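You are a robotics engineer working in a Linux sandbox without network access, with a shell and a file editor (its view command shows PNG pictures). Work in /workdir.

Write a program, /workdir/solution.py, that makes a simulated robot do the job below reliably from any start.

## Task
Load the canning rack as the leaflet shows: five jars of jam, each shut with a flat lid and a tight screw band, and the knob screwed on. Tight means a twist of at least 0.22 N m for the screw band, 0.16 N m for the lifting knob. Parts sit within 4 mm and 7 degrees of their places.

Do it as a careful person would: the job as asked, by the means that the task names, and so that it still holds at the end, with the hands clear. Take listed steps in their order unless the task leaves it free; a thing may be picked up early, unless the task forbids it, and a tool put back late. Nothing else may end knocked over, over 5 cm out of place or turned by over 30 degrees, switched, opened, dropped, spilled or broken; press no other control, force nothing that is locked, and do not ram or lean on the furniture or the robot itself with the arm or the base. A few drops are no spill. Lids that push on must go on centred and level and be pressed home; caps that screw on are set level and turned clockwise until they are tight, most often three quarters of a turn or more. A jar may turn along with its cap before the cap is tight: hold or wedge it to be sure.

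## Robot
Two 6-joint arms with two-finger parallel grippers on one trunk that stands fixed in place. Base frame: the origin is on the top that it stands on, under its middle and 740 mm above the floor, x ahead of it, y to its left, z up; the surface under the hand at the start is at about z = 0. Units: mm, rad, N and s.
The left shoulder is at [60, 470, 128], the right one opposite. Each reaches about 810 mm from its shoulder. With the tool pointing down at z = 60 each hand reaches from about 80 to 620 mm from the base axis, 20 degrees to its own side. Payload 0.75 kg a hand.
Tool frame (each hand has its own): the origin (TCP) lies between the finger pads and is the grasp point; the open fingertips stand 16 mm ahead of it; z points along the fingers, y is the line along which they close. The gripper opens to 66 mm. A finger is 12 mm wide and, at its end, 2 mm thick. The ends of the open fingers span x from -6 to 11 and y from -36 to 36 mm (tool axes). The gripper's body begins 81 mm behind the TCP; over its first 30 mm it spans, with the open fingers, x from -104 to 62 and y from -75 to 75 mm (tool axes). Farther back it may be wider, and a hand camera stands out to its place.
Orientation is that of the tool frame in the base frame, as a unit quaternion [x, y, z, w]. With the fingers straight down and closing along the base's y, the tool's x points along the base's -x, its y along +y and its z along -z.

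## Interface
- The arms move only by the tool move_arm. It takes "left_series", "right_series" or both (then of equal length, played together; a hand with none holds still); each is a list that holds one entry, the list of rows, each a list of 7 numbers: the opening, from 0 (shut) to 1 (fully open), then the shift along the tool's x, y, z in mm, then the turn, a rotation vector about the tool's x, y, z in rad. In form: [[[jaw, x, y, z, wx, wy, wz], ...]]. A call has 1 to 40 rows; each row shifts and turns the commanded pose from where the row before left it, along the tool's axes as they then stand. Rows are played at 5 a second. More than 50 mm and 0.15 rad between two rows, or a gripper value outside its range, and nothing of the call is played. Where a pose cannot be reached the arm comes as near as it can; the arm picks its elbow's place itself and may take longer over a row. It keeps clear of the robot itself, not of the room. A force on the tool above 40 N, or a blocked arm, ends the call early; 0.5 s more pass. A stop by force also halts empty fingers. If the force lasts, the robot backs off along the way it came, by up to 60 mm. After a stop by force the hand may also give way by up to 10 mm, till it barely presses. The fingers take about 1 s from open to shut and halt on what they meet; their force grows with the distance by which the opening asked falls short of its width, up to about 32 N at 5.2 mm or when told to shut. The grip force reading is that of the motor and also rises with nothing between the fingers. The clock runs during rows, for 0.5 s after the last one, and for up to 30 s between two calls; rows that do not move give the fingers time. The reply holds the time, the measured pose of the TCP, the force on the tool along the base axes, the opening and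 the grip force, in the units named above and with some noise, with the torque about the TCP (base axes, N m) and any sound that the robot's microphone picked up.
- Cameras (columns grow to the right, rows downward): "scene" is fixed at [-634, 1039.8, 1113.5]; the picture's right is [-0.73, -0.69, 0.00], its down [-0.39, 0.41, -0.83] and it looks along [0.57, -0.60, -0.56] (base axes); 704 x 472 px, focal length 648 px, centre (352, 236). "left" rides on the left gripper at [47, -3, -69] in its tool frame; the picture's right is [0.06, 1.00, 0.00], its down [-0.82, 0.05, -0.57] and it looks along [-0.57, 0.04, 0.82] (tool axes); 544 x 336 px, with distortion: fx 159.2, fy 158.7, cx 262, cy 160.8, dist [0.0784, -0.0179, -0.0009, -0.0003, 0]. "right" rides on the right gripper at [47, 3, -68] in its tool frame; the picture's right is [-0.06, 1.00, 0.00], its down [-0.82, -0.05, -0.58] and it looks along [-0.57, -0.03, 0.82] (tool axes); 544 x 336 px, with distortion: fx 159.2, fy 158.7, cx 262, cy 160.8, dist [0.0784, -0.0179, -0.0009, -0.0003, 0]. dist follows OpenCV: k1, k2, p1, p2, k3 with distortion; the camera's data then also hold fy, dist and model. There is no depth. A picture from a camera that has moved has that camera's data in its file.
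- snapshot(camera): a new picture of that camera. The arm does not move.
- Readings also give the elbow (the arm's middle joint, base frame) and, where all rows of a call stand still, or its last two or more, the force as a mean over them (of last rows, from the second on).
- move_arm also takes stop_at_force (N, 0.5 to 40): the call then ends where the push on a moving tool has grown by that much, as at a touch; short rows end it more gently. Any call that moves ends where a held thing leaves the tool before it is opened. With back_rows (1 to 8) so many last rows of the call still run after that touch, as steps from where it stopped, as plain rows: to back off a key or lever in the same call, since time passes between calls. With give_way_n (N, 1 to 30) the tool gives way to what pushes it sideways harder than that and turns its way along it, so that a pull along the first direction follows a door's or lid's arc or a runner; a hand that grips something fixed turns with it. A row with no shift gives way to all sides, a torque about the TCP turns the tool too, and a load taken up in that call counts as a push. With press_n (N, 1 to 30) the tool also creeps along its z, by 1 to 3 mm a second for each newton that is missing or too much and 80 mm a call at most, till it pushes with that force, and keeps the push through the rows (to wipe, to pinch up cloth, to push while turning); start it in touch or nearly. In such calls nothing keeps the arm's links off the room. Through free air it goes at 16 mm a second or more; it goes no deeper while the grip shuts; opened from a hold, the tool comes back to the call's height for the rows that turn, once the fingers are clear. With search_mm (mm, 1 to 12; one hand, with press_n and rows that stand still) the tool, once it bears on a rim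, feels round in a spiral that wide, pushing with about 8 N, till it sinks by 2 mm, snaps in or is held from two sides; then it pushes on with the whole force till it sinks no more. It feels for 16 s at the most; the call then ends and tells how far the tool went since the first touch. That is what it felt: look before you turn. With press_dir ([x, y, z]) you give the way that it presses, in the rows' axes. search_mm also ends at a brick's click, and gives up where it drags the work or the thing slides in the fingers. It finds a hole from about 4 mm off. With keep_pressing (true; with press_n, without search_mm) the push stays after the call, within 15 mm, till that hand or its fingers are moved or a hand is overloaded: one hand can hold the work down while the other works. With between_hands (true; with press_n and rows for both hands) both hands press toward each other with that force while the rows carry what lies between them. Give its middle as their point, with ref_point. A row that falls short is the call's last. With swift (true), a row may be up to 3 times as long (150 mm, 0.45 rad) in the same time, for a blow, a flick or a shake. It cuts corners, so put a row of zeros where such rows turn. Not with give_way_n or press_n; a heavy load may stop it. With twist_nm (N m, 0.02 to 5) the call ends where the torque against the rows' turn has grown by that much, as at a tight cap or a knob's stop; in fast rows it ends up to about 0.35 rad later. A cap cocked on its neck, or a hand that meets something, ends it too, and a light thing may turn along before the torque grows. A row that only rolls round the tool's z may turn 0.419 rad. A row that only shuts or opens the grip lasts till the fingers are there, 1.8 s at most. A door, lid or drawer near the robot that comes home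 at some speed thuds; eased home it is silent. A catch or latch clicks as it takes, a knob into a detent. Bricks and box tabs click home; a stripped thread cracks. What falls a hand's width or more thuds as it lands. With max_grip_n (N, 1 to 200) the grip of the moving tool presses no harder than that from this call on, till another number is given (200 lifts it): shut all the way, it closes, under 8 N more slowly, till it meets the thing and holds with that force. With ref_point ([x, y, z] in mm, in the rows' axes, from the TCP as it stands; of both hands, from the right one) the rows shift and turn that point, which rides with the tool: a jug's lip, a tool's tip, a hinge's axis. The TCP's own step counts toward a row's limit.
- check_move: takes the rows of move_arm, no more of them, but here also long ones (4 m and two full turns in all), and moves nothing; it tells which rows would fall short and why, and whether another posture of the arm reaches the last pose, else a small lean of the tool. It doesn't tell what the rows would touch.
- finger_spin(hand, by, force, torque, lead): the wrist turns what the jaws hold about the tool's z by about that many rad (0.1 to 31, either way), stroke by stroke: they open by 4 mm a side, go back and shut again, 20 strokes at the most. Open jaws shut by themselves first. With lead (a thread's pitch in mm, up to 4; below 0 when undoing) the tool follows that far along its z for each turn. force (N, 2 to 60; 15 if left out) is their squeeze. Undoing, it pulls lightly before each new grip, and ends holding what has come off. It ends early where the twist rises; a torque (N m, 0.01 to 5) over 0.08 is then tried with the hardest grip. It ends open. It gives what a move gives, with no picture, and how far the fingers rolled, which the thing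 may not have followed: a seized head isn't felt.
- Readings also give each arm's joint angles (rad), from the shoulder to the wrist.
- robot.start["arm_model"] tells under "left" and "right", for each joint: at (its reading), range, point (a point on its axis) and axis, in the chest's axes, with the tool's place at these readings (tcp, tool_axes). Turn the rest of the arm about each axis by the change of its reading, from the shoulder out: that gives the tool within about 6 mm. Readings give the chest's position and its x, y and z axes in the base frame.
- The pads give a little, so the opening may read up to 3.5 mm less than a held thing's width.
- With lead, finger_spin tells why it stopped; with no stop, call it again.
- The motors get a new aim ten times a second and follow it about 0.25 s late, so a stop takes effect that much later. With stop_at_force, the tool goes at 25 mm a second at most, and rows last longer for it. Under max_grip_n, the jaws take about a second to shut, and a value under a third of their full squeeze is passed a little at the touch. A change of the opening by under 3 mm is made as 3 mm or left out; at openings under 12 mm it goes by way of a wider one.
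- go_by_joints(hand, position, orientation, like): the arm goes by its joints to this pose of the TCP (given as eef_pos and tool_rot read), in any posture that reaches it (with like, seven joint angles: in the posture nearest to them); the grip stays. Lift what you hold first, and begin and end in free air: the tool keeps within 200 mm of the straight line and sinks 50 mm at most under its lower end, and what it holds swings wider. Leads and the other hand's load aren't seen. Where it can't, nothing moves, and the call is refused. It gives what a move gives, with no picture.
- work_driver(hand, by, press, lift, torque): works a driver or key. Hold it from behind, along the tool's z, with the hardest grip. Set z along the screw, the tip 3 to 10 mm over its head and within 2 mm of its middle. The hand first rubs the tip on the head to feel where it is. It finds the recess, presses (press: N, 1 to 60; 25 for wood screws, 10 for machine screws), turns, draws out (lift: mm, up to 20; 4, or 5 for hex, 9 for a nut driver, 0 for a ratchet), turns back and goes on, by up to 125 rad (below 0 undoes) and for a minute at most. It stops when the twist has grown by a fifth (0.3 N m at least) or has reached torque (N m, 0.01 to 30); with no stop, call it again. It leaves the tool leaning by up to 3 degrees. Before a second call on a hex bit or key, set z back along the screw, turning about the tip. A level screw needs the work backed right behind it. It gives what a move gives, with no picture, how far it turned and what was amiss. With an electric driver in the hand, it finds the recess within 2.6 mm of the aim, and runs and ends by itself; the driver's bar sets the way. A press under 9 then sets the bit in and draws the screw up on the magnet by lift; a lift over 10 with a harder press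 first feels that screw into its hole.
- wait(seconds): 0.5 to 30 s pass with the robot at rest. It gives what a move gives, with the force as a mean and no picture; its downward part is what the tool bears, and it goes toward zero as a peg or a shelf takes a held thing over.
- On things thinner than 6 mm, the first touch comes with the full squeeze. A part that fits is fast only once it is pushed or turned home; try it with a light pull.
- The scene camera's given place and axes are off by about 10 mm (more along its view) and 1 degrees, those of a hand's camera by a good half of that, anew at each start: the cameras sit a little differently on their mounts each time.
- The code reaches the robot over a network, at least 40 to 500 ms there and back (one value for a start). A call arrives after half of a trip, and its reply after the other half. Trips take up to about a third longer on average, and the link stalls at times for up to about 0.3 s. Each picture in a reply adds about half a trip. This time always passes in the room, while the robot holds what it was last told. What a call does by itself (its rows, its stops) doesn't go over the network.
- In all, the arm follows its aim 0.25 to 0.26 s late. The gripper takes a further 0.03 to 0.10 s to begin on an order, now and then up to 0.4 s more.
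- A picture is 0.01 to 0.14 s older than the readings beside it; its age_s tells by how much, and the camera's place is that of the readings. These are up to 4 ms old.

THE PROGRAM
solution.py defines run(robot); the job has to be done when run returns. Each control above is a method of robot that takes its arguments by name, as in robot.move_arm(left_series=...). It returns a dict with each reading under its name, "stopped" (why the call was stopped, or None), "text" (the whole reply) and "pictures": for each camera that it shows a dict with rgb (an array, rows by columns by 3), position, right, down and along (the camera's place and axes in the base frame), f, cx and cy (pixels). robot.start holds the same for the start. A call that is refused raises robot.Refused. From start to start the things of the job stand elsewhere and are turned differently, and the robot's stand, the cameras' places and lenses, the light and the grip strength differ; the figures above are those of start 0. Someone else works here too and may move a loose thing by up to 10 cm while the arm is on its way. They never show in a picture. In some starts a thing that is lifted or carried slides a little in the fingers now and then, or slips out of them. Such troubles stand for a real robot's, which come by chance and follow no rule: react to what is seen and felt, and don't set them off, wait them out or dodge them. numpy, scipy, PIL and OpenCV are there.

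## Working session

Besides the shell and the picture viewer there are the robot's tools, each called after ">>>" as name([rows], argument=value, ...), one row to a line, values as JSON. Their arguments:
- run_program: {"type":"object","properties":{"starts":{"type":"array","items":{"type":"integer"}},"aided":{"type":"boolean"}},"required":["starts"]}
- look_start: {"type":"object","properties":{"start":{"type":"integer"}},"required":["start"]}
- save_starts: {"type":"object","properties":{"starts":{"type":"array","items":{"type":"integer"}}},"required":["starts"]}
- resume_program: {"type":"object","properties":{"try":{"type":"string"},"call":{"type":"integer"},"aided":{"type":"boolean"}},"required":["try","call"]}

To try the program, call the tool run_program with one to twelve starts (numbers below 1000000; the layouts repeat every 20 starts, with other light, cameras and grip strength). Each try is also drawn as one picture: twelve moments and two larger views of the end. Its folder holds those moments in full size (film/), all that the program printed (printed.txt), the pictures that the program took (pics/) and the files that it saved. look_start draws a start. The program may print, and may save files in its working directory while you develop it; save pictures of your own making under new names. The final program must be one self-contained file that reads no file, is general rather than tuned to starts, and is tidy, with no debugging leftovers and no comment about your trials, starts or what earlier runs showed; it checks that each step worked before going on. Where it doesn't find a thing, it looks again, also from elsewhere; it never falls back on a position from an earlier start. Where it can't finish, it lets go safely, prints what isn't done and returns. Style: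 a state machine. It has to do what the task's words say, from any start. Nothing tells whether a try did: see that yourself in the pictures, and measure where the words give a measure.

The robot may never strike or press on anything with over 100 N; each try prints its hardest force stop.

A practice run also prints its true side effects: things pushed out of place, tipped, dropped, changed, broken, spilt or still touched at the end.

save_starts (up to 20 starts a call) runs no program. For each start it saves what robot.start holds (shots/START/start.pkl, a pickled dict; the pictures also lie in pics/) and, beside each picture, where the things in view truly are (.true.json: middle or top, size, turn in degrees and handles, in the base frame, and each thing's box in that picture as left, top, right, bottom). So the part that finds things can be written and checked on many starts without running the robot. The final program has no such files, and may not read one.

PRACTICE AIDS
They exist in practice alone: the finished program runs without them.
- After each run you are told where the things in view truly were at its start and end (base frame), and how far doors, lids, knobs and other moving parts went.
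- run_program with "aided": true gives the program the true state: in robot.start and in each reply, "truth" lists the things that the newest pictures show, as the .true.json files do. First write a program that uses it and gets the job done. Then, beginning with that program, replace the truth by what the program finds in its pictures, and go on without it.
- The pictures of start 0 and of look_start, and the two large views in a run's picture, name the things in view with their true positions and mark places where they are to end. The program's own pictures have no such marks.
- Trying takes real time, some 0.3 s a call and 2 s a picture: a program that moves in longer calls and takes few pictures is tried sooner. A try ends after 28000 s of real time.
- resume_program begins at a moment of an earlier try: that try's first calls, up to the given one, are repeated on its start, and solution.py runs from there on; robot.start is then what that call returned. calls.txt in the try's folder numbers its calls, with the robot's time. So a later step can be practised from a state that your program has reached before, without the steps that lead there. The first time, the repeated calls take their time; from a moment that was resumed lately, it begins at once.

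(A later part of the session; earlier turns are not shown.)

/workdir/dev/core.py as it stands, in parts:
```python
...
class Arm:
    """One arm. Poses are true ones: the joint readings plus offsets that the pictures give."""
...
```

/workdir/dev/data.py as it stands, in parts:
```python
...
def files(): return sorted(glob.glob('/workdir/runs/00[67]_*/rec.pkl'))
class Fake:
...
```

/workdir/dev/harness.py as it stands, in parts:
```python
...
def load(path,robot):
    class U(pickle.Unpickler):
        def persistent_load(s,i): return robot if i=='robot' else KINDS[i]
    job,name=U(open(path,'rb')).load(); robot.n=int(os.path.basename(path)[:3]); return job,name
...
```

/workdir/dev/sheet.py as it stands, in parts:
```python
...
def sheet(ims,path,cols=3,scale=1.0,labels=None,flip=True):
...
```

```bash
cd /workdir; cat dev/rec.py dev/data.py dev/sheet.py dev/dettest.py; cat runs/008_start3/printed.txt | head -150; cat runs/015_start3/printed.txt | head -70
```

```text
import pickle, zlib, numpy as np
class Recorder:
    """wraps the robot; logs calls; pictures are kept in the pickle"""
    def __init__(s,robot,keep_truth=True):
        s._r=robot; s.start=robot.start; s.Refused=robot.Refused; s.log=[('start',{},robot.start)]; s.tag=None; s.truth=robot.start.get('truth'); s.n=0
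    def __getattr__(s,name):
        f=getattr(s._r,name)
        def g(**k):
            s.n+=1
            r=f(**k); s.log.append((name,dict(k,tag=s.tag),r))
            if r.get('truth') is not None: s.truth=r['truth']
            return r
        return g
    def save(s,path='rec.pkl'): pickle.dump(s.log,open(path,'wb'))
def shots(path):
    """[(tag, side, picture, last move reply, truth)]"""
    log=pickle.load(open(path,'rb')); last=log[0][2]; out=[]
    for n,k,r in log[1:]:
        if n=='snapshot': out.append((k['tag'],k['camera'],r['pictures'][k['camera']],last,r.get('truth')))
        elif 'time' in r: last=r
    return log[0][2],out
import sys,glob,pickle,os,types; sys.path.insert(0,'/workdir/dev')
from core import *
from rec import shots
from sheet import sheet
np.set_printoptions(precision=2,suppress=True,linewidth=200)
def files(): return sorted(glob.glob('/workdir/runs/00[67]_*/rec.pkl'))
class Fake:
    def __init__(s,start): s.start=start
def nominal(st,h):
    a=Arm(Fake(st),h); return inv(a.tool)@camera_pose(st['pictures'][h])
def truth_all(st,S):
    known=[]
    for T in [st['truth']]+[s[4] for s in S]:
        for t in T or []:
            if not any(k['name']==t['name'] and np.linalg.norm(np.array(k['centre'])-t['centre'])<20 for k in known): known.append(t)
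    return known
def views(f):
    M=pickle.load(open('/workdir/dev/mounts.pkl','rb')); st,S=shots(f); out=[]
    arms={h:Arm(Fake(st),h) for h in('left','right')}; nom={h:nominal(st,h) for h in arms}
    for tag,h,pic,r,T in [('start',h,st['pictures'][h],st,None) for h in arms]+S:
        a=arms[h]; a.read(r); tool=camera_pose(pic)@inv(nom[h]); v=View(pic,tool,M[f,h],r[h+'_width'])
        v.q=a.solve(tool,a.q); v.tag=tag; v.side=h; v.arm=a; v.read=tool; v.raw=pic['rgb']; out.append(v)
    return out,truth_all(st,S)
def cviews(f):
    V,T=views(f); x=pickle.load(open('/workdir/dev/offsets.pkl','rb'))[f]
    for v in V: v.tool=v.arm.forward(v.q+(x[:6] if v.side=='left' else x[6:12]))[0]
    t=[t for t in T if t['name']=='canning rack'][0]
    r0=frame(rot(UP*np.radians(t['yaw'])),[*t['centre'][:2],0]); r=nudged(r0,np.r_[x[12:14],0,0,0,x[14]]); W=r@inv(r0)
    for t in T+[v.tag[1] for v in V if not isinstance(v.tag,str)]: t['c']=apply(W,t['centre'])
    return V,T,r
def circle(r,z,n=90,c=(0,0)): a=np.linspace(0,2*np.pi,n); return np.stack([c[0]+r*np.cos(a),c[1]+r*np.sin(a),0*a+z],1)
def crop(v,centre,half,zoom,lines=(),gamma=.8,dots=()):
    c=np.round(v.project(np.array(centre,float))).astype(int); M=np.array([[zoom,0,zoom*(half-c[0])+zoom/2-.5],[0,zoom,zoom*(half-c[1])+zoom/2-.5]],float)
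    im=cv2.warpAffine((255*(v.raw/255.)**gamma).astype('u1'),M,(int(2*half*zoom),)*2,flags=cv2.INTER_CUBIC)
    for k,uv in enumerate(lines):
        for p in (uv@M[:,:2].T+M[:,2]).round().astype(int): cv2.circle(im,tuple(int(t) for t in p),1 if zoom>5 else 0,[(0,255,0),(0,255,255),(255,255,0),(255,0,255),(80,80,255),(255,255,255)][k%6],-1)
    return im
import cv2, numpy as np
def sheet(ims,path,cols=3,scale=1.0,labels=None,flip=True):
    out=[]
    for i,im in enumerate(ims):
        im=np.ascontiguousarray(im[::-1,::-1] if flip else im)
        if scale!=1: im=cv2.resize(im,None,fx=scale,fy=scale,interpolation=cv2.INTER_CUBIC if scale>1 else cv2.INTER_AREA)
        if im.ndim==2: im=np.dstack([im]*3)
        im=np.ascontiguousarray(im[:,:,::-1])
        cv2.putText(im,str(labels[i] if labels else i),(5,18),0,0.55,(0,255,255),1)
        out.append(im)
    H=max(o.shape[0] for o in out); W=max(o.shape[1] for o in out)
    out=[np.pad(o,((0,H-o.shape[0]),(0,W-o.shape[1]),(0,0))) for o in out]
    while len(out)%cols: out.append(np.zeros_like(out[0]))
    cv2.imwrite(path,np.vstack([np.hstack(out[i:i+cols]) for i in range(0,len(out),cols)]))
import sys,time; sys.path.insert(0,'/workdir/dev')
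from data import *
K={'canning jar':(JAR,33,73,'right'),'flat lid':(LID,2,21,'left'),'screw band':(BAND,7,22,'left'),'lifting knob':(KNOB,13,30,'right')}
ST={n:dict(miss=[],fp=[],n=[],near=[],both=[]) for n in K}; tt=time.process_time(); cnt=0
for f in files():
    V,T,rack=cviews(f)
    for name,(kind,up,top,side) in K.items():
        ts=[t for t in T if t['name']==name]; hits=np.zeros(len(ts),int); S=ST[name]
        for i,v in enumerate(V):
            if v.side!=side or v.tag not in('survey','start'): continue
            cnt+=1
            for P,q in find_things(kind,v,(60,-480) if side=='right' else (120,30),(600,-100) if side=='right' else (600,540)):
                c=P[:3,3]-up*P[:3,2]; d=[np.linalg.norm(c-t['c']) for t in ts]
                if d and min(d)<20: hits[np.argmin(d)]+=1
                elif ts: S['fp'].append((f[-10:-8],i,P[:3,3].round().tolist(),round(q,2)))
        S['n']+=list(hits); S['miss']+=[(f[-10:-8],t['centre'],t['tilt']) for t,h in zip(ts,hits) if h==0]
        for i,v in enumerate(V):
            if v.tag[0]=='near' and v.tag[1]['name']==name:
                t=v.tag[1]; F=find_things(kind,V[i-1],t['c'][:2]-30,t['c'][:2]+30)
                if not F: S['miss'].append((f[-10:-8],'look',i-1,t['tilt'])); continue
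                for key,vs in(('near',[v]),('both',[V[i-1],v])):
                    P,q=fit_thing(kind,vs,F[0][0],[3,3,3,.1,.1]); S[key].append([*(P[:3,3]-up*P[:3,2]-t['c']),np.degrees(angle(P[:3,2],UP)),t['tilt'],q])
print((time.process_time()-tt)/cnt)
for n,S in ST.items():
    print(n,'hits',np.bincount(S['n']),'miss',S['miss'],'\n fp',len(S['fp']),S['fp'][:22])
    for k in('near','both'):
        A=np.array(S[k]); u=A[:,4]==0
        print('  ',k,'z mean %.2f sd %.2f'%(A[u,2].mean(),A[u,2].std()),'tilt err up',np.percentile(A[u,3],[50,90,100]),'tilted',(A[~u,3]-A[~u,4]).round(1),'q',np.percentile(A[:,5],[0,10,50]))
[0] fit_cameras  t=0
[12] fit_arms  t=12
offsets [[-0.98 -0.18  0.31  1.93  1.88 -4.4 ]
 [ 0.21  0.01  0.24  0.02  1.1  -0.54]] 1.1431240790846644 10 [365.7 -34.9   0. ]
[34] fetch_rack  t=54
spot [202.  -6.   0.] 130.10764773832474 566.7194363673336 555.1344707657538 150.48282248096828
lifted [-0.53 -0.71 28.53]
carried [-0.49  0.48 26.83]
down [0.33 1.5  0.63]
rack [202.19  -4.31   0.91] [ 0. -0.  1.]
[55] plan  t=85
[55] find jar t=85
[57] pick jar t=88
  near jar [ 281.3 -203.3   73.9] [0.01 0.   1.  ] 0.91 0
  at [-0.13  0.47 -0.19  0.   -0.    0.  ]
  width 54.0
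  held [ 3.  -0.  -8.9] [ 0.02 -0.   -1.  ] 0.91 was [ 2.5  0.  -9.2] [ 0.  0. -1.]
[64] place jar t=96
  held [ 3.  -0.  -8.8] [ 0.02 -0.   -1.  ] 0.97 was [ 3.  -0.  -8.9] [ 0.02 -0.   -1.  ]
  rack [-0.36  1.21  0.2   0.   -0.   -0.  ]
  over [-0.06 -0.52  2.78  0.   -0.   -0.  ]
  down [ 0.29  0.25  0.38  0.   -0.   -0.  ] [0.65 2.69 2.25]
  placed [ 0.58  0.04  0.83 -0.    0.01 -0.  ] 0.95
[76] plan jar t=114
[76] find jar t=114
[78] pick jar t=117
  near jar [ 365.7 -205.1   74.1] [ 0.   -0.01  1.  ] 0.92 0
  near jar [ 365.8 -205.    73.9] [ 0.01 -0.    1.  ] 0.86 0
  at [-0.15 -0.56  0.02 -0.01 -0.    0.  ]
  width 53.5
  held [ 3.3  0.3 -8. ] [ 0.03  0.01 -1.  ] 0.75 was [ 2.4  0.  -8. ] [ 0.01  0.   -1.  ]
[88] place jar t=128
  held [ 3.2  0.2 -7.9] [ 0.03  0.01 -1.  ] 0.86 was [ 3.3  0.3 -8. ] [ 0.03  0.01 -1.  ]
  rack [ 0.55 -1.75  0.42 -0.    0.    0.  ]
  over [ 0.47 -0.39 -0.14 -0.   -0.   -0.01]
  down [ 0.33  0.6   0.07 -0.    0.    0.  ] [0.86 0.49 4.31]
  placed [-0.3  -0.07 -0.43 -0.01  0.01 -0.  ] 0.97
[99] plan jar t=147
[99] find jar t=147
[101] pick jar t=152
  near jar [ 255.8 -316.9   72. ] [-0.01 -0.02  1.  ] 0.91 0
  at [ 0.82  0.39  0.46 -0.   -0.    0.  ]
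  width 52.9
  held [ 3.9 -0.5 -8.7] [ 0.02  0.   -1.  ] 0.95 was [ 3.6  0.  -7.7] [-0. -0. -1.]
[108] place jar t=160
  held [ 4.2 -0.4 -9.3] [ 0.02  0.01 -1.  ] 0.74 was [ 3.9 -0.5 -8.7] [ 0.02  0.   -1.  ]
  rack [-2.22  1.01 -1.08  0.    0.   -0.  ]
  over [ 0.72  0.74  1.86  0.   -0.   -0.  ]
  down [ 0.49 -0.17  1.17  0.   -0.01  0.  ] [-0.2   1.59  4.95]
  placed [ 1.    0.36  0.67 -0.03  0.01  0.  ] 0.84
[120] plan jar t=178
[120] find jar t=178
[122] pick jar t=181
  near jar [ 453.1 -207.3   73.8] [ 0.03 -0.02  1.  ] 0.91 0
  at [-0.62 -0.56 -0.6  -0.    0.   -0.  ]
  width 53.9
  held [ 3.4  0.1 -8.7] [ 0.02  0.   -1.  ] 0.81 was [ 2.6  0.  -8.8] [-0.  0. -1.]
[129] place jar t=190
  held [ 3.4  0.1 -8.6] [ 0.02  0.   -1.  ] 0.83 was [ 3.4  0.1 -8.7] [ 0.02  0.   -1.  ]
  rack [ 1.26  0.13  0.78 -0.   -0.    0.  ]
  over [-0.87  0.55  0.38  0.   -0.   -0.  ]
  down [ 0.19 -0.05  1.03 -0.   -0.    0.  ] [-0.25  0.69  2.74]
  placed [ 0.38 -0.62  0.32 -0.01  0.02  0.  ] 0.9
[141] plan jar t=208
[141] find jar t=208
[143] pick jar t=212
  near jar [ 375.4 -331.    72.7] [-0.   -0.03  1.  ] 0.93 0
  at [-0.22  0.03  0.06  0.    0.    0.  ]
  width 53.5
  held [ 3.4 -0.1 -8.9] [ 0.02 -0.   -1.  ] 0.82 was [ 2.5  0.  -8.3] [-0.  0. -1.]
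[150] place jar t=220
  held [ 3.2 -0.1 -8.6] [ 0.02  0.01 -1.  ] 0.83 was [ 3.4 -0.1 -8.9] [ 0.02 -0.   -1.  ]
  rack [-1.48 -3.15 -1.39  0.    0.    0.  ]
  over [-0.36 -0.    0.34  0.    0.   -0.01]
  down [ 0.01  0.    0.81 -0.01 -0.    0.01] [-0.5  -1.26  5.09]
  placed [-0.57  1.13  1.66  0.02  0.    0.  ] 0.87
[160] plan jar t=238
[161] find lid t=243
[165] pick lid t=248
  near lid [294.4 234.8  21.5] [ 0.   -0.02  1.  ] 1.0 0.08
  at [ 0.44  0.56 -0.32 -0.   -0.   -0.  ]
  width 48.8
  held [ 0.5 -0.1 12.9] [-0.07  0.   -1.  ] 0.86 was [ 1.6  0.  12.1] [-0.08  0.   -1.  ]
[172] place lid t=258
  held [ 0.4 -0.  13.4] [-0.03  0.   -1.  ] 0.79 was [ 0.5 -0.1 12.9] [-0.07  0.   -1.  ]
  rim [ 0.1   1.32 -0.19 -0.   -0.    0.  ] 0.56
  over [-0.74  1.15  0.83  0.01  0.   -0.  ]
  down [-0.4  -0.52  1.76 -0.01 -0.    0.01] [  2.99 -13.95  11.64]
  placed [ 0.16  2.81  7.37 -0.03  0.02 -0.  ] 0.83
[183] plan lid t=272
[183] find lid t=272
[185] pick lid t=275
  near lid [377.6 231.1  21.2] [ 0.03 -0.02  1.  ] 1.0 0
  at [ 0.55  0.07  1.12 -0.   -0.    0.  ]
  width 48.8
  held [ 2.1  0.  13.9] [ 0.01  0.02 -1.  ] 0.84 was [ 2.9  0.  13.3] [ 0.  0. -1.]
[194] place lid t=287
  held [ 2.3 -0.1 13.5] [-0.02 -0.   -1.  ] 0.88 was [ 2.1  0.  13.9] [ 0.01  0.02 -1.  ]
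  rim [0. 0. 0. 0. 0. 0.] 0.0
  over [ 0.45  1.59 -0.52  0.01 -0.    0.  ]
  down [ 0.12 -0.8   1.06 -0.   -0.    0.  ] [ 1.49 -2.82  6.94]
  placed [-0.98  1.67  6.8  -0.02  0.08  0.  ] 0.79
[205] plan lid t=301
[205] find lid t=301
[207] pick lid t=303
  near lid [290.7 152.4  21.7] [ 0.01 -0.01  1.  ] 0.9 0
  at [ 1.27 -0.71  0.56 -0.01 -0.   -0.  ]
  width 48.9
  held [ 3.5 -0.2 14.3] [-0.   -0.01 -1.  ] 0.96 was [ 4.5  0.  13.7] [-0.01  0.   -1.  ]
[216] place lid t=315
  held [ 4.2  0.1 13.3] [ 0.01  0.03 -1.  ] 0.63 was [ 3.5 -0.2 14.3] [-0.   -0.01 -1.  ]
  rim [0. 0. 0. 0. 0. 0.] 0.0
  over [-0.04 -0.52  1.57 -0.   -0.   -0.  ]
  down [ 0.48 -0.69  1.57  0.   -0.01  0.  ] [ 0.32 -1.12  7.98]
  placed [-0.43  1.3   6.26 -0.05  0.17 -0.  ] 0.59
[227] plan lid t=330
[227] find lid t=330
[229] pick lid t=333
  near lid [374.  149.   21.5] [ 0.03 -0.01  1.  ] 0.85 0
  at [-0.38 -0.23 -0.4   0.   -0.    0.  ]
  width 48.8
  held [ 1.6 -0.1 12.6] [-0.01  0.01 -1.  ] 0.96 was [ 1.6  0.  12.7] [-0.  0. -1.]
[236] place lid t=342
  held [ 1.9  0.3 13. ] [ 0.05  0.06 -1.  ] 0.74 was [ 1.6 -0.1 12.6] [-0.01  0.01 -1.  ]
  rim [ 0.5   1.67  1.44  0.   -0.    0.  ] 0.53
  over [-0.93 -0.69  1.49 -0.    0.01  0.  ]
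  down [ 1.15  0.12  1.02 -0.   -0.   -0.  ] [-0.05 -0.82  3.88]
  placed [-3.3   0.41  0.61  0.   -0.02  0.  ] 0.56
[247] plan lid t=355
[247] find lid t=355
[249] pick lid t=358
  near lid [458.2 145.6  21.6] [ 0.03 -0.02  1.  ] 0.85 0
  at [ 0.42  0.61  0.88  0.   -0.    0.  ]
  width 48.8
  held [ 1.7  0.1 13.2] [-0.02  0.01 -1.  ] 0.94 was [ 2.5  0.  13.3] [ 0.01  0.   -1.  ]
[256] place lid t=368
  held [ 2.7  0.4 11.4] [-0.05 -0.24 -0.97] 0.5 was [ 1.7  0.1 13.2] [-0.02  0.01 -1.  ]
  rim [0. 0. 0. 0. 0. 0.] 0.0
  over [-0.36  0.04  0.79  0.    0.   -0.  ]
  down [-0.57 -1.34  4.44 -0.01  0.    0.  ] [ 0.24 -2.83 11.75]
  placed [ 4.08  1.11  5.58 -0.11 -0.05  0.  ] 0.44
[266] plan lid t=381
[266] find band t=381
[268] pick band t=386
  near band [302.1 398.5  22.9] [-0.   -0.01  1.  ] 1.0 0.08
  at [ 0.74 -0.24 -0.36  0.   -0.   -0.  ]
  width 55.5
  held [ 2.  -0.   4.2] [-0.1  -0.   -0.99] 0.95 was [2.3 0.  4.9] [-0.08  0.01 -1.  ]
[275] place band t=395
  held [2.  0.  4.6] [-0.09 -0.   -1.  ] 0.8 was [ 2.  -0.   4.2] [-0.1  -0.   -0.99]
rack 14 [200.87  -4.74  -0.73]
band [271.01  -6.71  81.99] [0.   0.01 1.  ] 0.81   jar [276  -8  39] y115 t0 rack [207  -5  50] y-93 t0 band [276  -8  74] y57 t0 rel 58
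True w 55.2 lag [ 1.88 12.39  0.66  1.88  6.38 12.08] tw 0.06 [ 0.63 -1.67 -2.6 ] [3.0, 4.1, 14.4]
  back [ 0.71 -1.24 -2.29]
True w 55.4 lag [-0.48 10.4   4.31 -1.98  4.05  7.49] tw 0.01 [-1.14 -0.46 -2.53] [0.8, -0.3, 11.8]
  back [ 0.03 -1.35 -4.38]
True w 55.9 lag [ 0.05 13.74  2.87  0.58  1.24 13.79] tw 0.14 [-0.52 -1.58 -1.23] [-1.4, -3.7, 11.5]
  back [-0.2  -3.16 -7.27]
rack 31 [202.16  -5.38   1.28]
band [271.61  -9.72  76.38] [ 0.   -0.01  1.  ] 0.85   jar [276  -9  39] y-16 t0 rack [207  -5  50] y-93 t0 band [276  -9  69] y-165 t0 rel 149
rack 53 [201.12  -3.4    1.57]
band [143.16 -42.75  81.44] [ 0.   -0.03  1.  ] 0.78   jar [148 -43  39] y76 t0 rack [207  -5  50] y-93 t0 band [148 -43  74] y102 t0 rel 334
True w 55.6 lag [ 2.52  8.42  5.46 -4.06 -1.83 14.29] tw 0.04 [ 0.04 -2.17 -2.25] [0.0, -4.1, 12.6]
  back [-0.11 -1.58 -1.45]
True w 55.0 lag [-2.99  4.81  9.51 -2.18  6.23 13.03] tw -0.02 [-1.19  1.12 -2.62] [1.4, 2.7, 9.7]
  back [-0.66  0.3  -2.67]
True w 55.2 lag [ 4.05  8.36  8.52 -1.76 -3.56 25.84] tw 0.13 [ 1.62 -1.7  -1.37] [0.1, -2.0, 15.3]
  back [ 0.59 -1.3  -3.7 ]
rack 41 [202.27  -5.11   1.1 ]
band [144.22 -41.3   78.28] [0.03 0.01 1.  ] 0.74   jar [148 -40  39] y-19 t0 rack [207  -5  50] y-93 t0 band [148 -40  69] y-86 t0 rel 67
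CK 403
[  42.23   37.43   69.58 -115.92  -91.8    70.4 ]
Hsee [ 2.7   6.25 -0.33] 0.40594059405940597
H [ 1.41 -0.46 -0.05  0.   -0.   -0.  ]
Hw 53.2 [ 1.28 -0.59 -0.44 -0.   -0.    0.  ]
rack 0 [202.27  -5.11   1.1 ]
band [271.05 -10.71  78.51] [0.01 0.02 1.  ] 0.86   jar [276 -11  39] y-16 t0 rack [207  -5  50] y-93 t0 band [276 -10  70] y-165 t0 rel 149
True
T [ 0.39 -0.16  0.13 -0.   -0.   -0.  ]
Tw 55.6
1 True tw 0.18 lag [-0.16 -5.23 -1.2  -3.18  0.07 38.95] [0.23, -0.15, 0.24] [0.0, 0.16, -0.03] [ 0.  0. -0.]   jar [276 -11  39] y-16 t0 rack [207  -5  50] y-93 t0 band [276 -10  69] y-165 t0 rel 149 None
2 True tw 0.33 lag [-1.32 -5.96 -0.57  1.71 -1.36 54.28] [-0.29, 0.03, 0.27] [0.15, 0.0, -0.04] [ 0.    0.   -0.01]   jar [276 -10  39] y-16 t0 rack [207  -5  50] y-93 t0 band [276 -10  69] y-166 t0 rel 150 None
3 True tw 0.55 lag [-0.91 -5.67 -1.08  1.67 -1.3  81.77] [-0.31, -0.24, 0.42] [0.23, 0.06, -0.14] [ 0.01  0.01 -0.02]   jar [276 -10  39] y-16 t0 rack [207  -5  50] y-93 t0 band [276 -10  69] y-166 t0 rel 150 None
4 True tw 0.83 lag [-2.46 -5.05 -1.77  4.39 -3.68 94.37] [-0.11, -0.55, 0.7] [0.34, 0.15, -0.29] [ 0.01  0.01 -0.04]   jar [276 -10  39] y-16 t0 rack [207  -5  50] y-93 t0 band [276 -11  69] y-167 t1 rel 151 None
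5 True tw 0.92 lag [ -2.97  -5.48  -0.15   4.29  -5.66 111.95] [-0.25, -0.5, 0.76] [0.35, 0.15, -0.39] [ 0.02  0.02 -0.06]   jar [275 -10  39] y-16 t1 rack [207  -5  50] y-93 t0 band [276 -11  69] y-168 t1 rel 152 None
6 True tw 0.88 lag [ -3.82  -4.81  -1.76   8.56  -4.99 107.37] [-0.43, -0.35, 0.7] [0.34, 0.21, -0.37] [ 0.03  0.02 -0.09]   jar [275 -10  39] y-16 t1 rack [207  -5  50] y-93 t0 band [275 -11  70] y-169 t1 rel 153 None
7 True tw 0.84 lag [ -4.28  -5.86  -1.45   9.48  -5.08 102.21] [-0.62, -0.37, 0.57] [0.28, 0.3, -0.37] [ 0.04  0.04 -0.12]   jar [275 -10  39] y-16 t1 rack [207  -5  50] y-93 t0 band [275 -10  70] y-169 t1 rel 153 None
[ 91.43 -11.03 140.7   62.4  -26.87 -48.4 ]
Hsee [-0.46  1.15  0.51] 0.4752475247524752
H [ 0.21  2.37 -0.37  0.    0.    0.  ]
Hw 54.0 [ 0.36  2.5  -0.29  0.   -0.    0.01]
rack 9 [200.61  -5.48   1.33]
band [142.74 -40.44  79.61] [ 0.   -0.04  1.  ] 0.61   jar [148 -40  39] y-19 t0 rack [207  -5  50] y-93 t0 band [148 -40  69] y-86 t0 rel 67
True
T [ 0.83 -0.04 -1.09  0.   -0.    0.  ]
Tw 55.6
1 True tw 0.21 lag [  1.55 -24.42 -10.26   1.34   0.38  36.16] [0.12, -0.05, 0.24] [-0.38, 0.02, -0.16] [ 0.  0. -0.]   jar [148 -40  39] y-19 t0 rack [207  -5  50] y-93 t0 band [148 -40  69] y-86 t0 rel 67 None
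2 True tw 0.42 lag [  1.22 -24.05 -11.26   0.24   1.39  83.76] [0.33, 0.31, 0.27] [-0.28, -0.16, -0.31] [-0.   -0.   -0.01]   jar [148 -40  39] y-19 t0 rack [207  -5  50] y-93 t0 band [148 -40  69] y-86 t0 rel 67 None
3 False tw 0.54 lag [-2.    0.18 -8.83  0.44  2.87 -0.09] [0.32, 0.38, 0.37] [-0.39, -0.18, -0.39] [-0.01 -0.01 -0.03]   jar [148 -40  39] y-19 t1 rack [207  -5  50] y-93 t0 band [148 -40  69] y-87 t1 rel 68 None
4 True tw 0.59 lag [-0.65  0.54 -9.94 -4.3   2.81 68.48] [0.13, 0.35, 0.47] [-0.35, -0.24, -0.41] [-0.01 -0.02 -0.06]   jar [148 -40  39] y-19 t1 rack [207  -5  50] y-93 t0 band [148 -40  70] y-87 t1 rel 68 None
5 True tw 0.75 lag [ -1.27   0.8  -10.05  -2.84   2.79 123.91] [-0.16, 0.52, 0.61] [-0.37, -0.27, -0.41] [-0.01 -0.03 -0.08]   jar [148 -40  39] y-19 t1 rack [207  -5  50] y-93 t0 band [148 -40  70] y-87 t1 rel 68 None
6 False tw 0.60 lag [-2.11 -1.01 -7.65 -0.33  1.99 -0.81] [0.22, 0.42, 0.44] [-0.5, -0.25, -0.43] [-0.02 -0.05 -0.12]   jar [148 -40  40] y-19 t1 rack [207  -5  50] y-93 t0 band [148 -40  70] y-87 t1 rel 68 None
7 True tw 0.71 lag [-2.09 -0.55 -8.09 -4.82  3.29 62.84] [0.34, 0.67, 0.42] [-0.36, -0.41, -0.41] [-0.02 -0.06 -0.14]   jar [148 -40  40] y-19 t1 rack [207  -5  50] y-93 t0 band [148 -40  70] y-87 t1 rel 68 None



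                                                                                                                                                                                                                                                                                                                                                                                                                                                                                                                                                                                                                                                                                                                                                                                                                                                                                                                                                                                                                                                                                                                                                                                                                                                                                                                                                                                                                                                                                                                                                                                                                                                                                                                                                                                                                                                                                                                                                                                                                                                                                
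```

View /workdir/runs/015_start3/film.png

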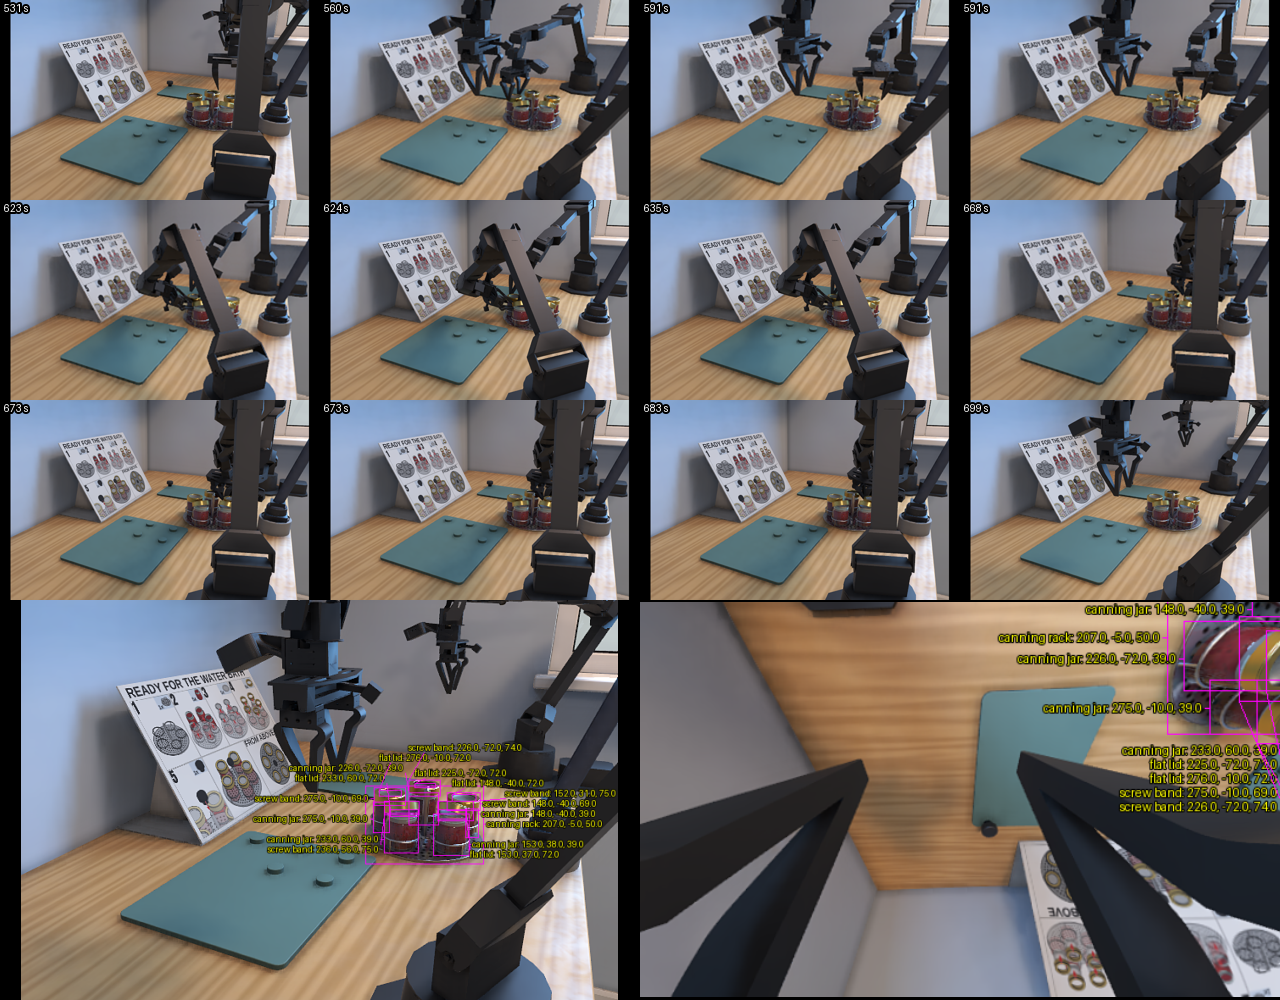

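```bash
cd /workdir; sed -n 150,215p runs/008_start3/printed.txt; cat > /tmp/a.py <<'E'
import sys; sys.path.insert(0,'/workdir/dev')
from data import *
log=pickle.load(open('/workdir/runs/008_start3/rec.pkl','rb'))
S=[(i,k['tag'],r['pictures'][k['camera']]['rgb']) for i,(n,k,r) in enumerate(log) if n=='snapshot' and k['tag']=='place' and k['camera']=='left']
print([s[0] for s in S])
sel=[0,1,6,7,10,11,12,13,16,17,18,19]
sheet([S[i][2][:260,90:440] for i in sel],'/tmp/s.png',4,1.2,[S[i][0] for i in sel])
E
python3 /tmp/a.py
```

```text
  held [2.  0.  4.6] [-0.09 -0.   -1.  ] 0.8 was [ 2.  -0.   4.2] [-0.1  -0.   -0.99]
  rim [0. 0. 0. 0. 0. 0.] 0.0
  over [-0.75  0.34 -0.36 -0.    0.01 -0.  ]
  down [ 0.12 -1.01 10.1  -0.02 -0.    0.  ] [ 0.94 -2.8  12.27]
  placed [ 1.87 -0.12  9.69  0.02 -0.    0.  ] 0.88
[286] plan band t=411
[286] find band t=411
[288] pick band t=416
  near band [298.9 316.6  23.2] [ 0.03 -0.02  1.  ] 0.99 0
  at [ 0.3  -1.39  0.79 -0.    0.    0.  ]
  width 55.9
  held [3.  0.  5.4] [-0.02 -0.01 -1.  ] 0.95 was [3.9 0.  5.6] [ 0. -0. -1.]
[297] place band t=427
  held [ 2.7 -0.1  6.2] [ 0.01  0.01 -1.  ] 0.6 was [3.  0.  5.4] [-0.02 -0.01 -1.  ]
  rim [0. 0. 0. 0. 0. 0.] 0.0
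  over [-0.57 -0.88 -0.06 -0.    0.    0.  ]
  down [ 1.53  0.06  3.11 -0.01  0.    0.  ] [ 3.59 -8.86 12.73]
  placed [ 0.99  0.48  7.87 -0.04 -0.01  0.  ] 0.9
[308] plan band t=442
[308] find band t=442
[310] pick band t=446
  near band [381.3 313.   23.4] [ 0.02 -0.03  1.  ] 1.0 0
  at [ 0.38  0.6  -0.25  0.    0.    0.  ]
  width 56.1
  held [2.9 0.  4.1] [-0.01 -0.   -1.  ] 1.0 was [3.3 0.  3.8] [-0.   -0.01 -1.  ]
[317] place band t=455
  held [3.  0.3 4.3] [-0.02  0.01 -1.  ] 0.81 was [2.9 0.  4.1] [-0.01 -0.   -1.  ]
  rim [0. 0. 0. 0. 0. 0.] 0.0
  over [ 0.39 -0.05  0.37  0.    0.   -0.  ]
  down [ 1.85 -0.61  4.14 -0.   -0.   -0.  ] [ 0.89 -3.73 10.93]
  placed [ 1.17 -0.12  9.58 -0.01 -0.01 -0.  ] 0.78
[326] plan band t=469
[326] find band t=469
[328] pick band t=473
  near band [387.1 441.2  21.6] [0.05 0.26 0.97] 0.92 0
  near band [387.5 441.7  21.8] [0.03 0.23 0.97] 0.91 0
  at [ 0.77 -0.29  0.12 -0.   -0.    0.  ]
  width 56.1
  held [ 1.9 -0.2  5.9] [-0.02 -0.03 -1.  ] 0.86 was [4.  0.  6.4] [-0.    0.01 -1.  ]
[338] place band t=485
  held [ 2.1 -0.1  6.5] [ 0.   -0.01 -1.  ] 0.62 was [ 1.9 -0.2  5.9] [-0.02 -0.03 -1.  ]
  rim [0. 0. 0. 0. 0. 0.] 0.0
  over [-1.74 -0.05 -0.97  0.    0.    0.  ]
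  down [ 0.27 -2.72  6.66 -0.01 -0.    0.  ] [-0.18 -0.83 10.89]
  placed [ 4.33 -5.61  8.31  0.16  0.1  -0.  ] 0.43
[349] plan band t=501
[349] find band t=501
[351] pick band t=505
  near band [501.7 274.7  22.7] [ 0.03 -0.03  1.  ] 0.93 0
  near band [501.7 274.6  22.3] [ 0.01 -0.02  1.  ] 0.84 0
  at [ 0.49 -0.36 -0.48 -0.   -0.    0.  ]
  width 55.9
  held [1.5 0.2 3. ] [-0.    0.02 -1.  ] 0.89 was [1.7 0.  3.3] [ 0.01  0.   -1.  ]
[360] place band t=515
  held [1.6 0.3 2.9] [-0.01 -0.   -1.  ] 0.76 was [1.5 0.2 3. ] [-0.    0.02 -1.  ]
  rim [0. 0. 0. 0. 0. 0.] 0.0
  over [-1.14 -0.27 -0.29 -0.    0.   -0.  ]
  down [ 0.01 -2.62 12.62 -0.03 -0.01  0.  ] [-0.84 -1.67 20.9 ]
  placed [ 0.03 -7.2   8.48  0.11 -0.05  0.  ] 0.37
[371] plan band t=531
[371] end
[175, 183, 197, 205, 219, 227, 239, 247, 259, 266, 278, 286, 300, 308, 320, 326, 341, 349, 363, 371]
```

View /tmp/s.png

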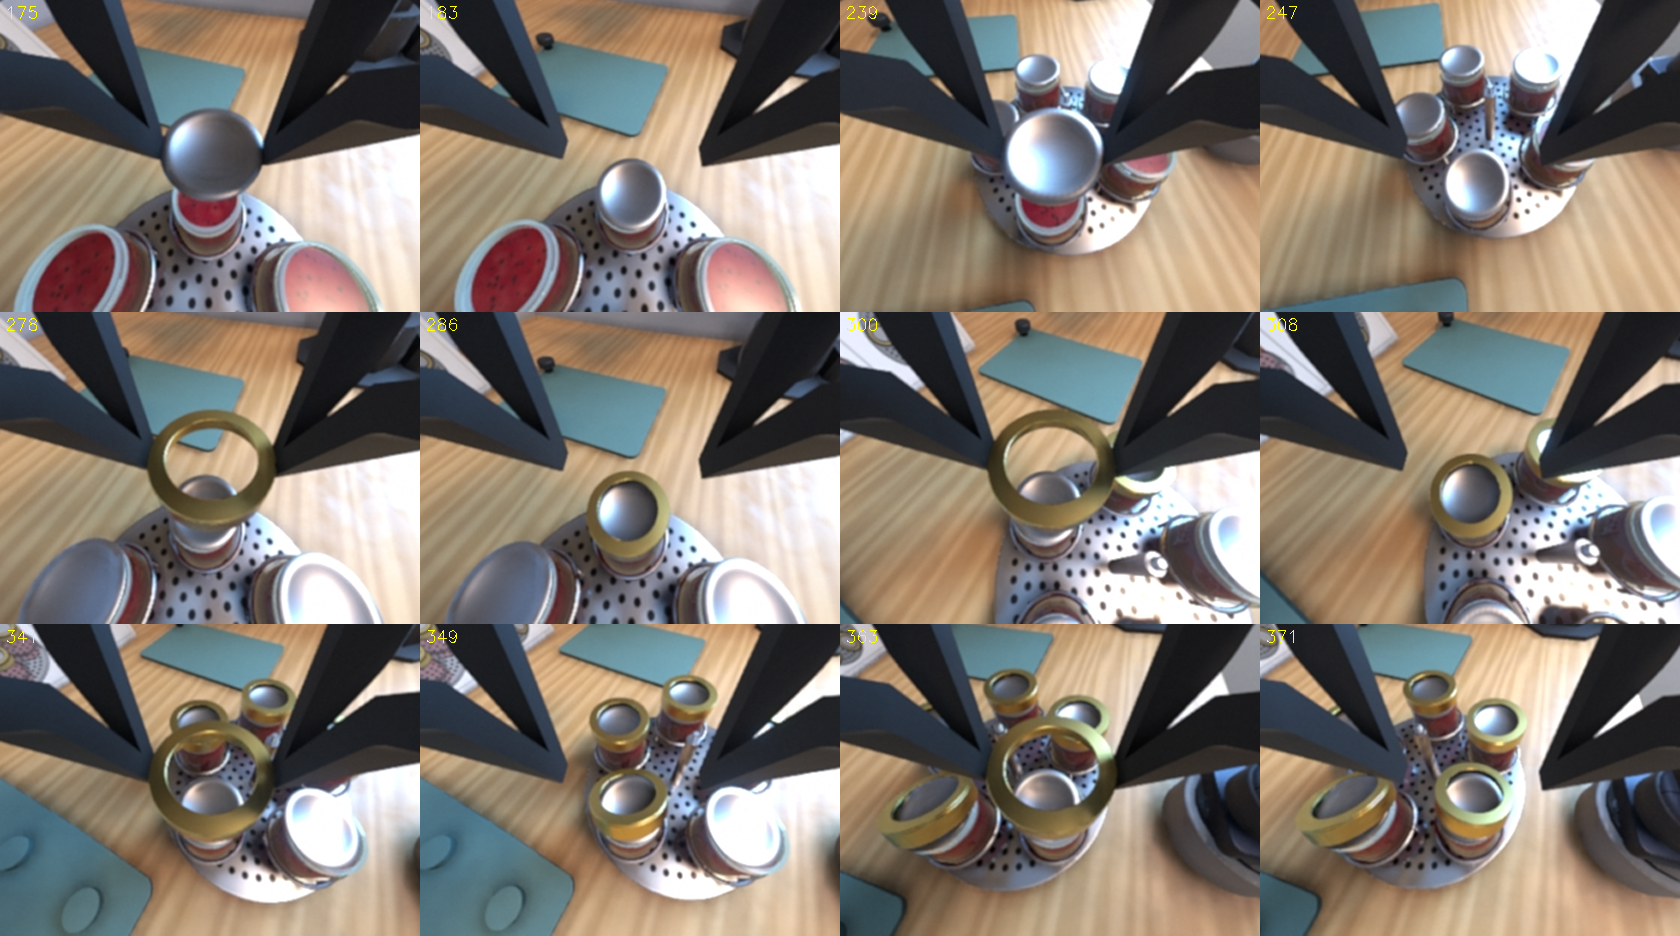

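```bash
cd /workdir; cat > /tmp/a.py <<'E'
import sys; sys.path.insert(0,'/workdir/dev')
from data import *
st=pickle.load(open('/workdir/runs/008_start3/rec.pkl','rb'))[0][2]
for s in ('left','right'):
    a=Arm(Fake(st),s); print(s,a.axes,a.tool[:3,2],np.degrees(a.limits).T)
print([k for k in st]); print(st['text'][:1500])
log=pickle.load(open('/workdir/runs/015_start3/rec.pkl','rb'))
print(log[5][2].keys()); print(log[5][2]['text'])
E
python3 /tmp/a.py; python3 - <<'E'
import sys; sys.path.insert(0,'/workdir/dev')
from data import *
ims=[];lab=[]
for f in files():
    st=pickle.load(open(f,'rb'))[0][2]; ims.append(st['pictures']['scene']['rgb'][60:420,60:660]); lab.append(f[-10:-8])
sheet(ims,'/tmp/s.png',4,0.72,lab,flip=False)
E
```

```text
left [[ 0.    0.   -1.  ]
 [ 0.77  0.63  0.  ]
 [ 0.77  0.63  0.  ]
 [-0.63  0.77 -0.12]
 [ 0.77  0.63 -0.  ]
 [ 0.01 -0.01  1.  ]] [-0.01  0.01 -1.  ] [[-175. -104.    2. -175. -105. -175.]
 [ 175.   70.  178.  175.  126.  175.]]
right [[ 0.    0.    1.  ]
 [-0.81  0.59  0.  ]
 [-0.81  0.59  0.  ]
 [ 0.56  0.77  0.3 ]
 [-0.81  0.59  0.  ]
 [-0.01 -0.01 -1.  ]] [-0.01 -0.01 -1.  ] [[-175. -104.    2. -175. -105. -175.]
 [ 175.   70.  178.  175.  126.  175.]]
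['stopped', 'text', 'time', 'left_eef_pos', 'left_tool_rot', 'left_contact_force', 'left_moment', 'left_width', 'left_finger_force', 'left_joint angles', 'left_elbow', 'right_eef_pos', 'right_tool_rot', 'right_contact_force', 'right_moment', 'right_width', 'right_finger_force', 'right_joint angles', 'right_elbow', 'chest position', 'chest axes', 'pictures', 'arm_model']
time: 0.0
left_eef_pos: [314.3, 159.6, 250.4]
left_tool_rot: [0.002, 1.0, 0.005, -0.005]
left_contact_force: [0.3, -0.8, -0.2]
left_moment: [-0.02, 0.01, -0.02]
left_width: 66.0
left_finger_force: 0.1
left_joint angles: [0.883, 0.161, 0.0, 1.292, 0.002, 1.705, 0.878]
left_elbow: [126.9, 388.0, 415.0]
right_eef_pos: [344.7, -77.4, 248.9]
right_tool_rot: [-0.003, 1.0, -0.007, -0.005]
right_contact_force: [0.4, 0.9, 0.2]
right_moment: [0.01, 0.01, -0.01]
right_width: 66.0
right_finger_force: 0.2
right_joint angles: [0.944, 0.527, 0.0, 0.733, 0.0, 1.899, 0.937]
right_elbow: [179.0, -305.9, 356.9]
chest position: [-0.0, 0.0, 128.0]
chest axes: [[1.0, 0.0004, 0.0], [-0.0004, 1.0, 0.0], [0.0, 0.0, 1.0]]
dict_keys(['stopped', 'text', 'time', 'left_eef_pos', 'left_tool_rot', 'left_contact_force', 'left_mean force', 'left_moment', 'left_width', 'left_finger_force', 'left_joint angles', 'left_elbow', 'right_eef_pos', 'right_tool_rot', 'right_contact_force', 'right_mean force', 'right_moment', 'right_width', 'right_finger_force', 'right_joint angles', 'right_elbow', "right joints allow a turn about the tool's z of", 'chest position', 'chest axes', 'truth', 'pictures'])
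time: 544.9
left_eef_pos: [246.9, 381.0, 230.9]
left_tool_rot: [-0.034, 0.999, 0.009, 0.021]
left_contact_force: [3.3, -2.0, 0.0]
left_mean force: [3.57, -2.4, 0.35]
left_moment: [-0.06, -0.26, 0.03]
left_width: 66.0
left_finger_force: 0.1
left_joint angles: [0.48, -0.522, 0.0, 2.049, -0.037, 1.588, 0.546]
left_elbow: [-27.0, 515.1, 418.2]
right_eef_pos: [274.6, -2.6, 91.5]
right_tool_rot: [0.988, -0.154, 0.004, -0.012]
right_contact_force: [1.1, 0.8, 3.9]
right_mean force: [0.67, 1.42, 3.82]
right_moment: [-0.23, 0.25, 0.0]
right_width: 66.0
right_finger_force: 0.1
right_joint angles: [1.141, 0.579, 0.0, 1.176, -0.003, 1.36, -1.691]
right_elbow: [149.0, -275.1, 346.1]
right joints allow a turn about the tool's z of: [4.712, -1.222]
chest position: [-0.0, 0.0, 128.0]
chest axes: [[1.0, 0.0, 0.0], [0.0, 1.0, 0.0], [0.0, 0.0, 1.0]]
```

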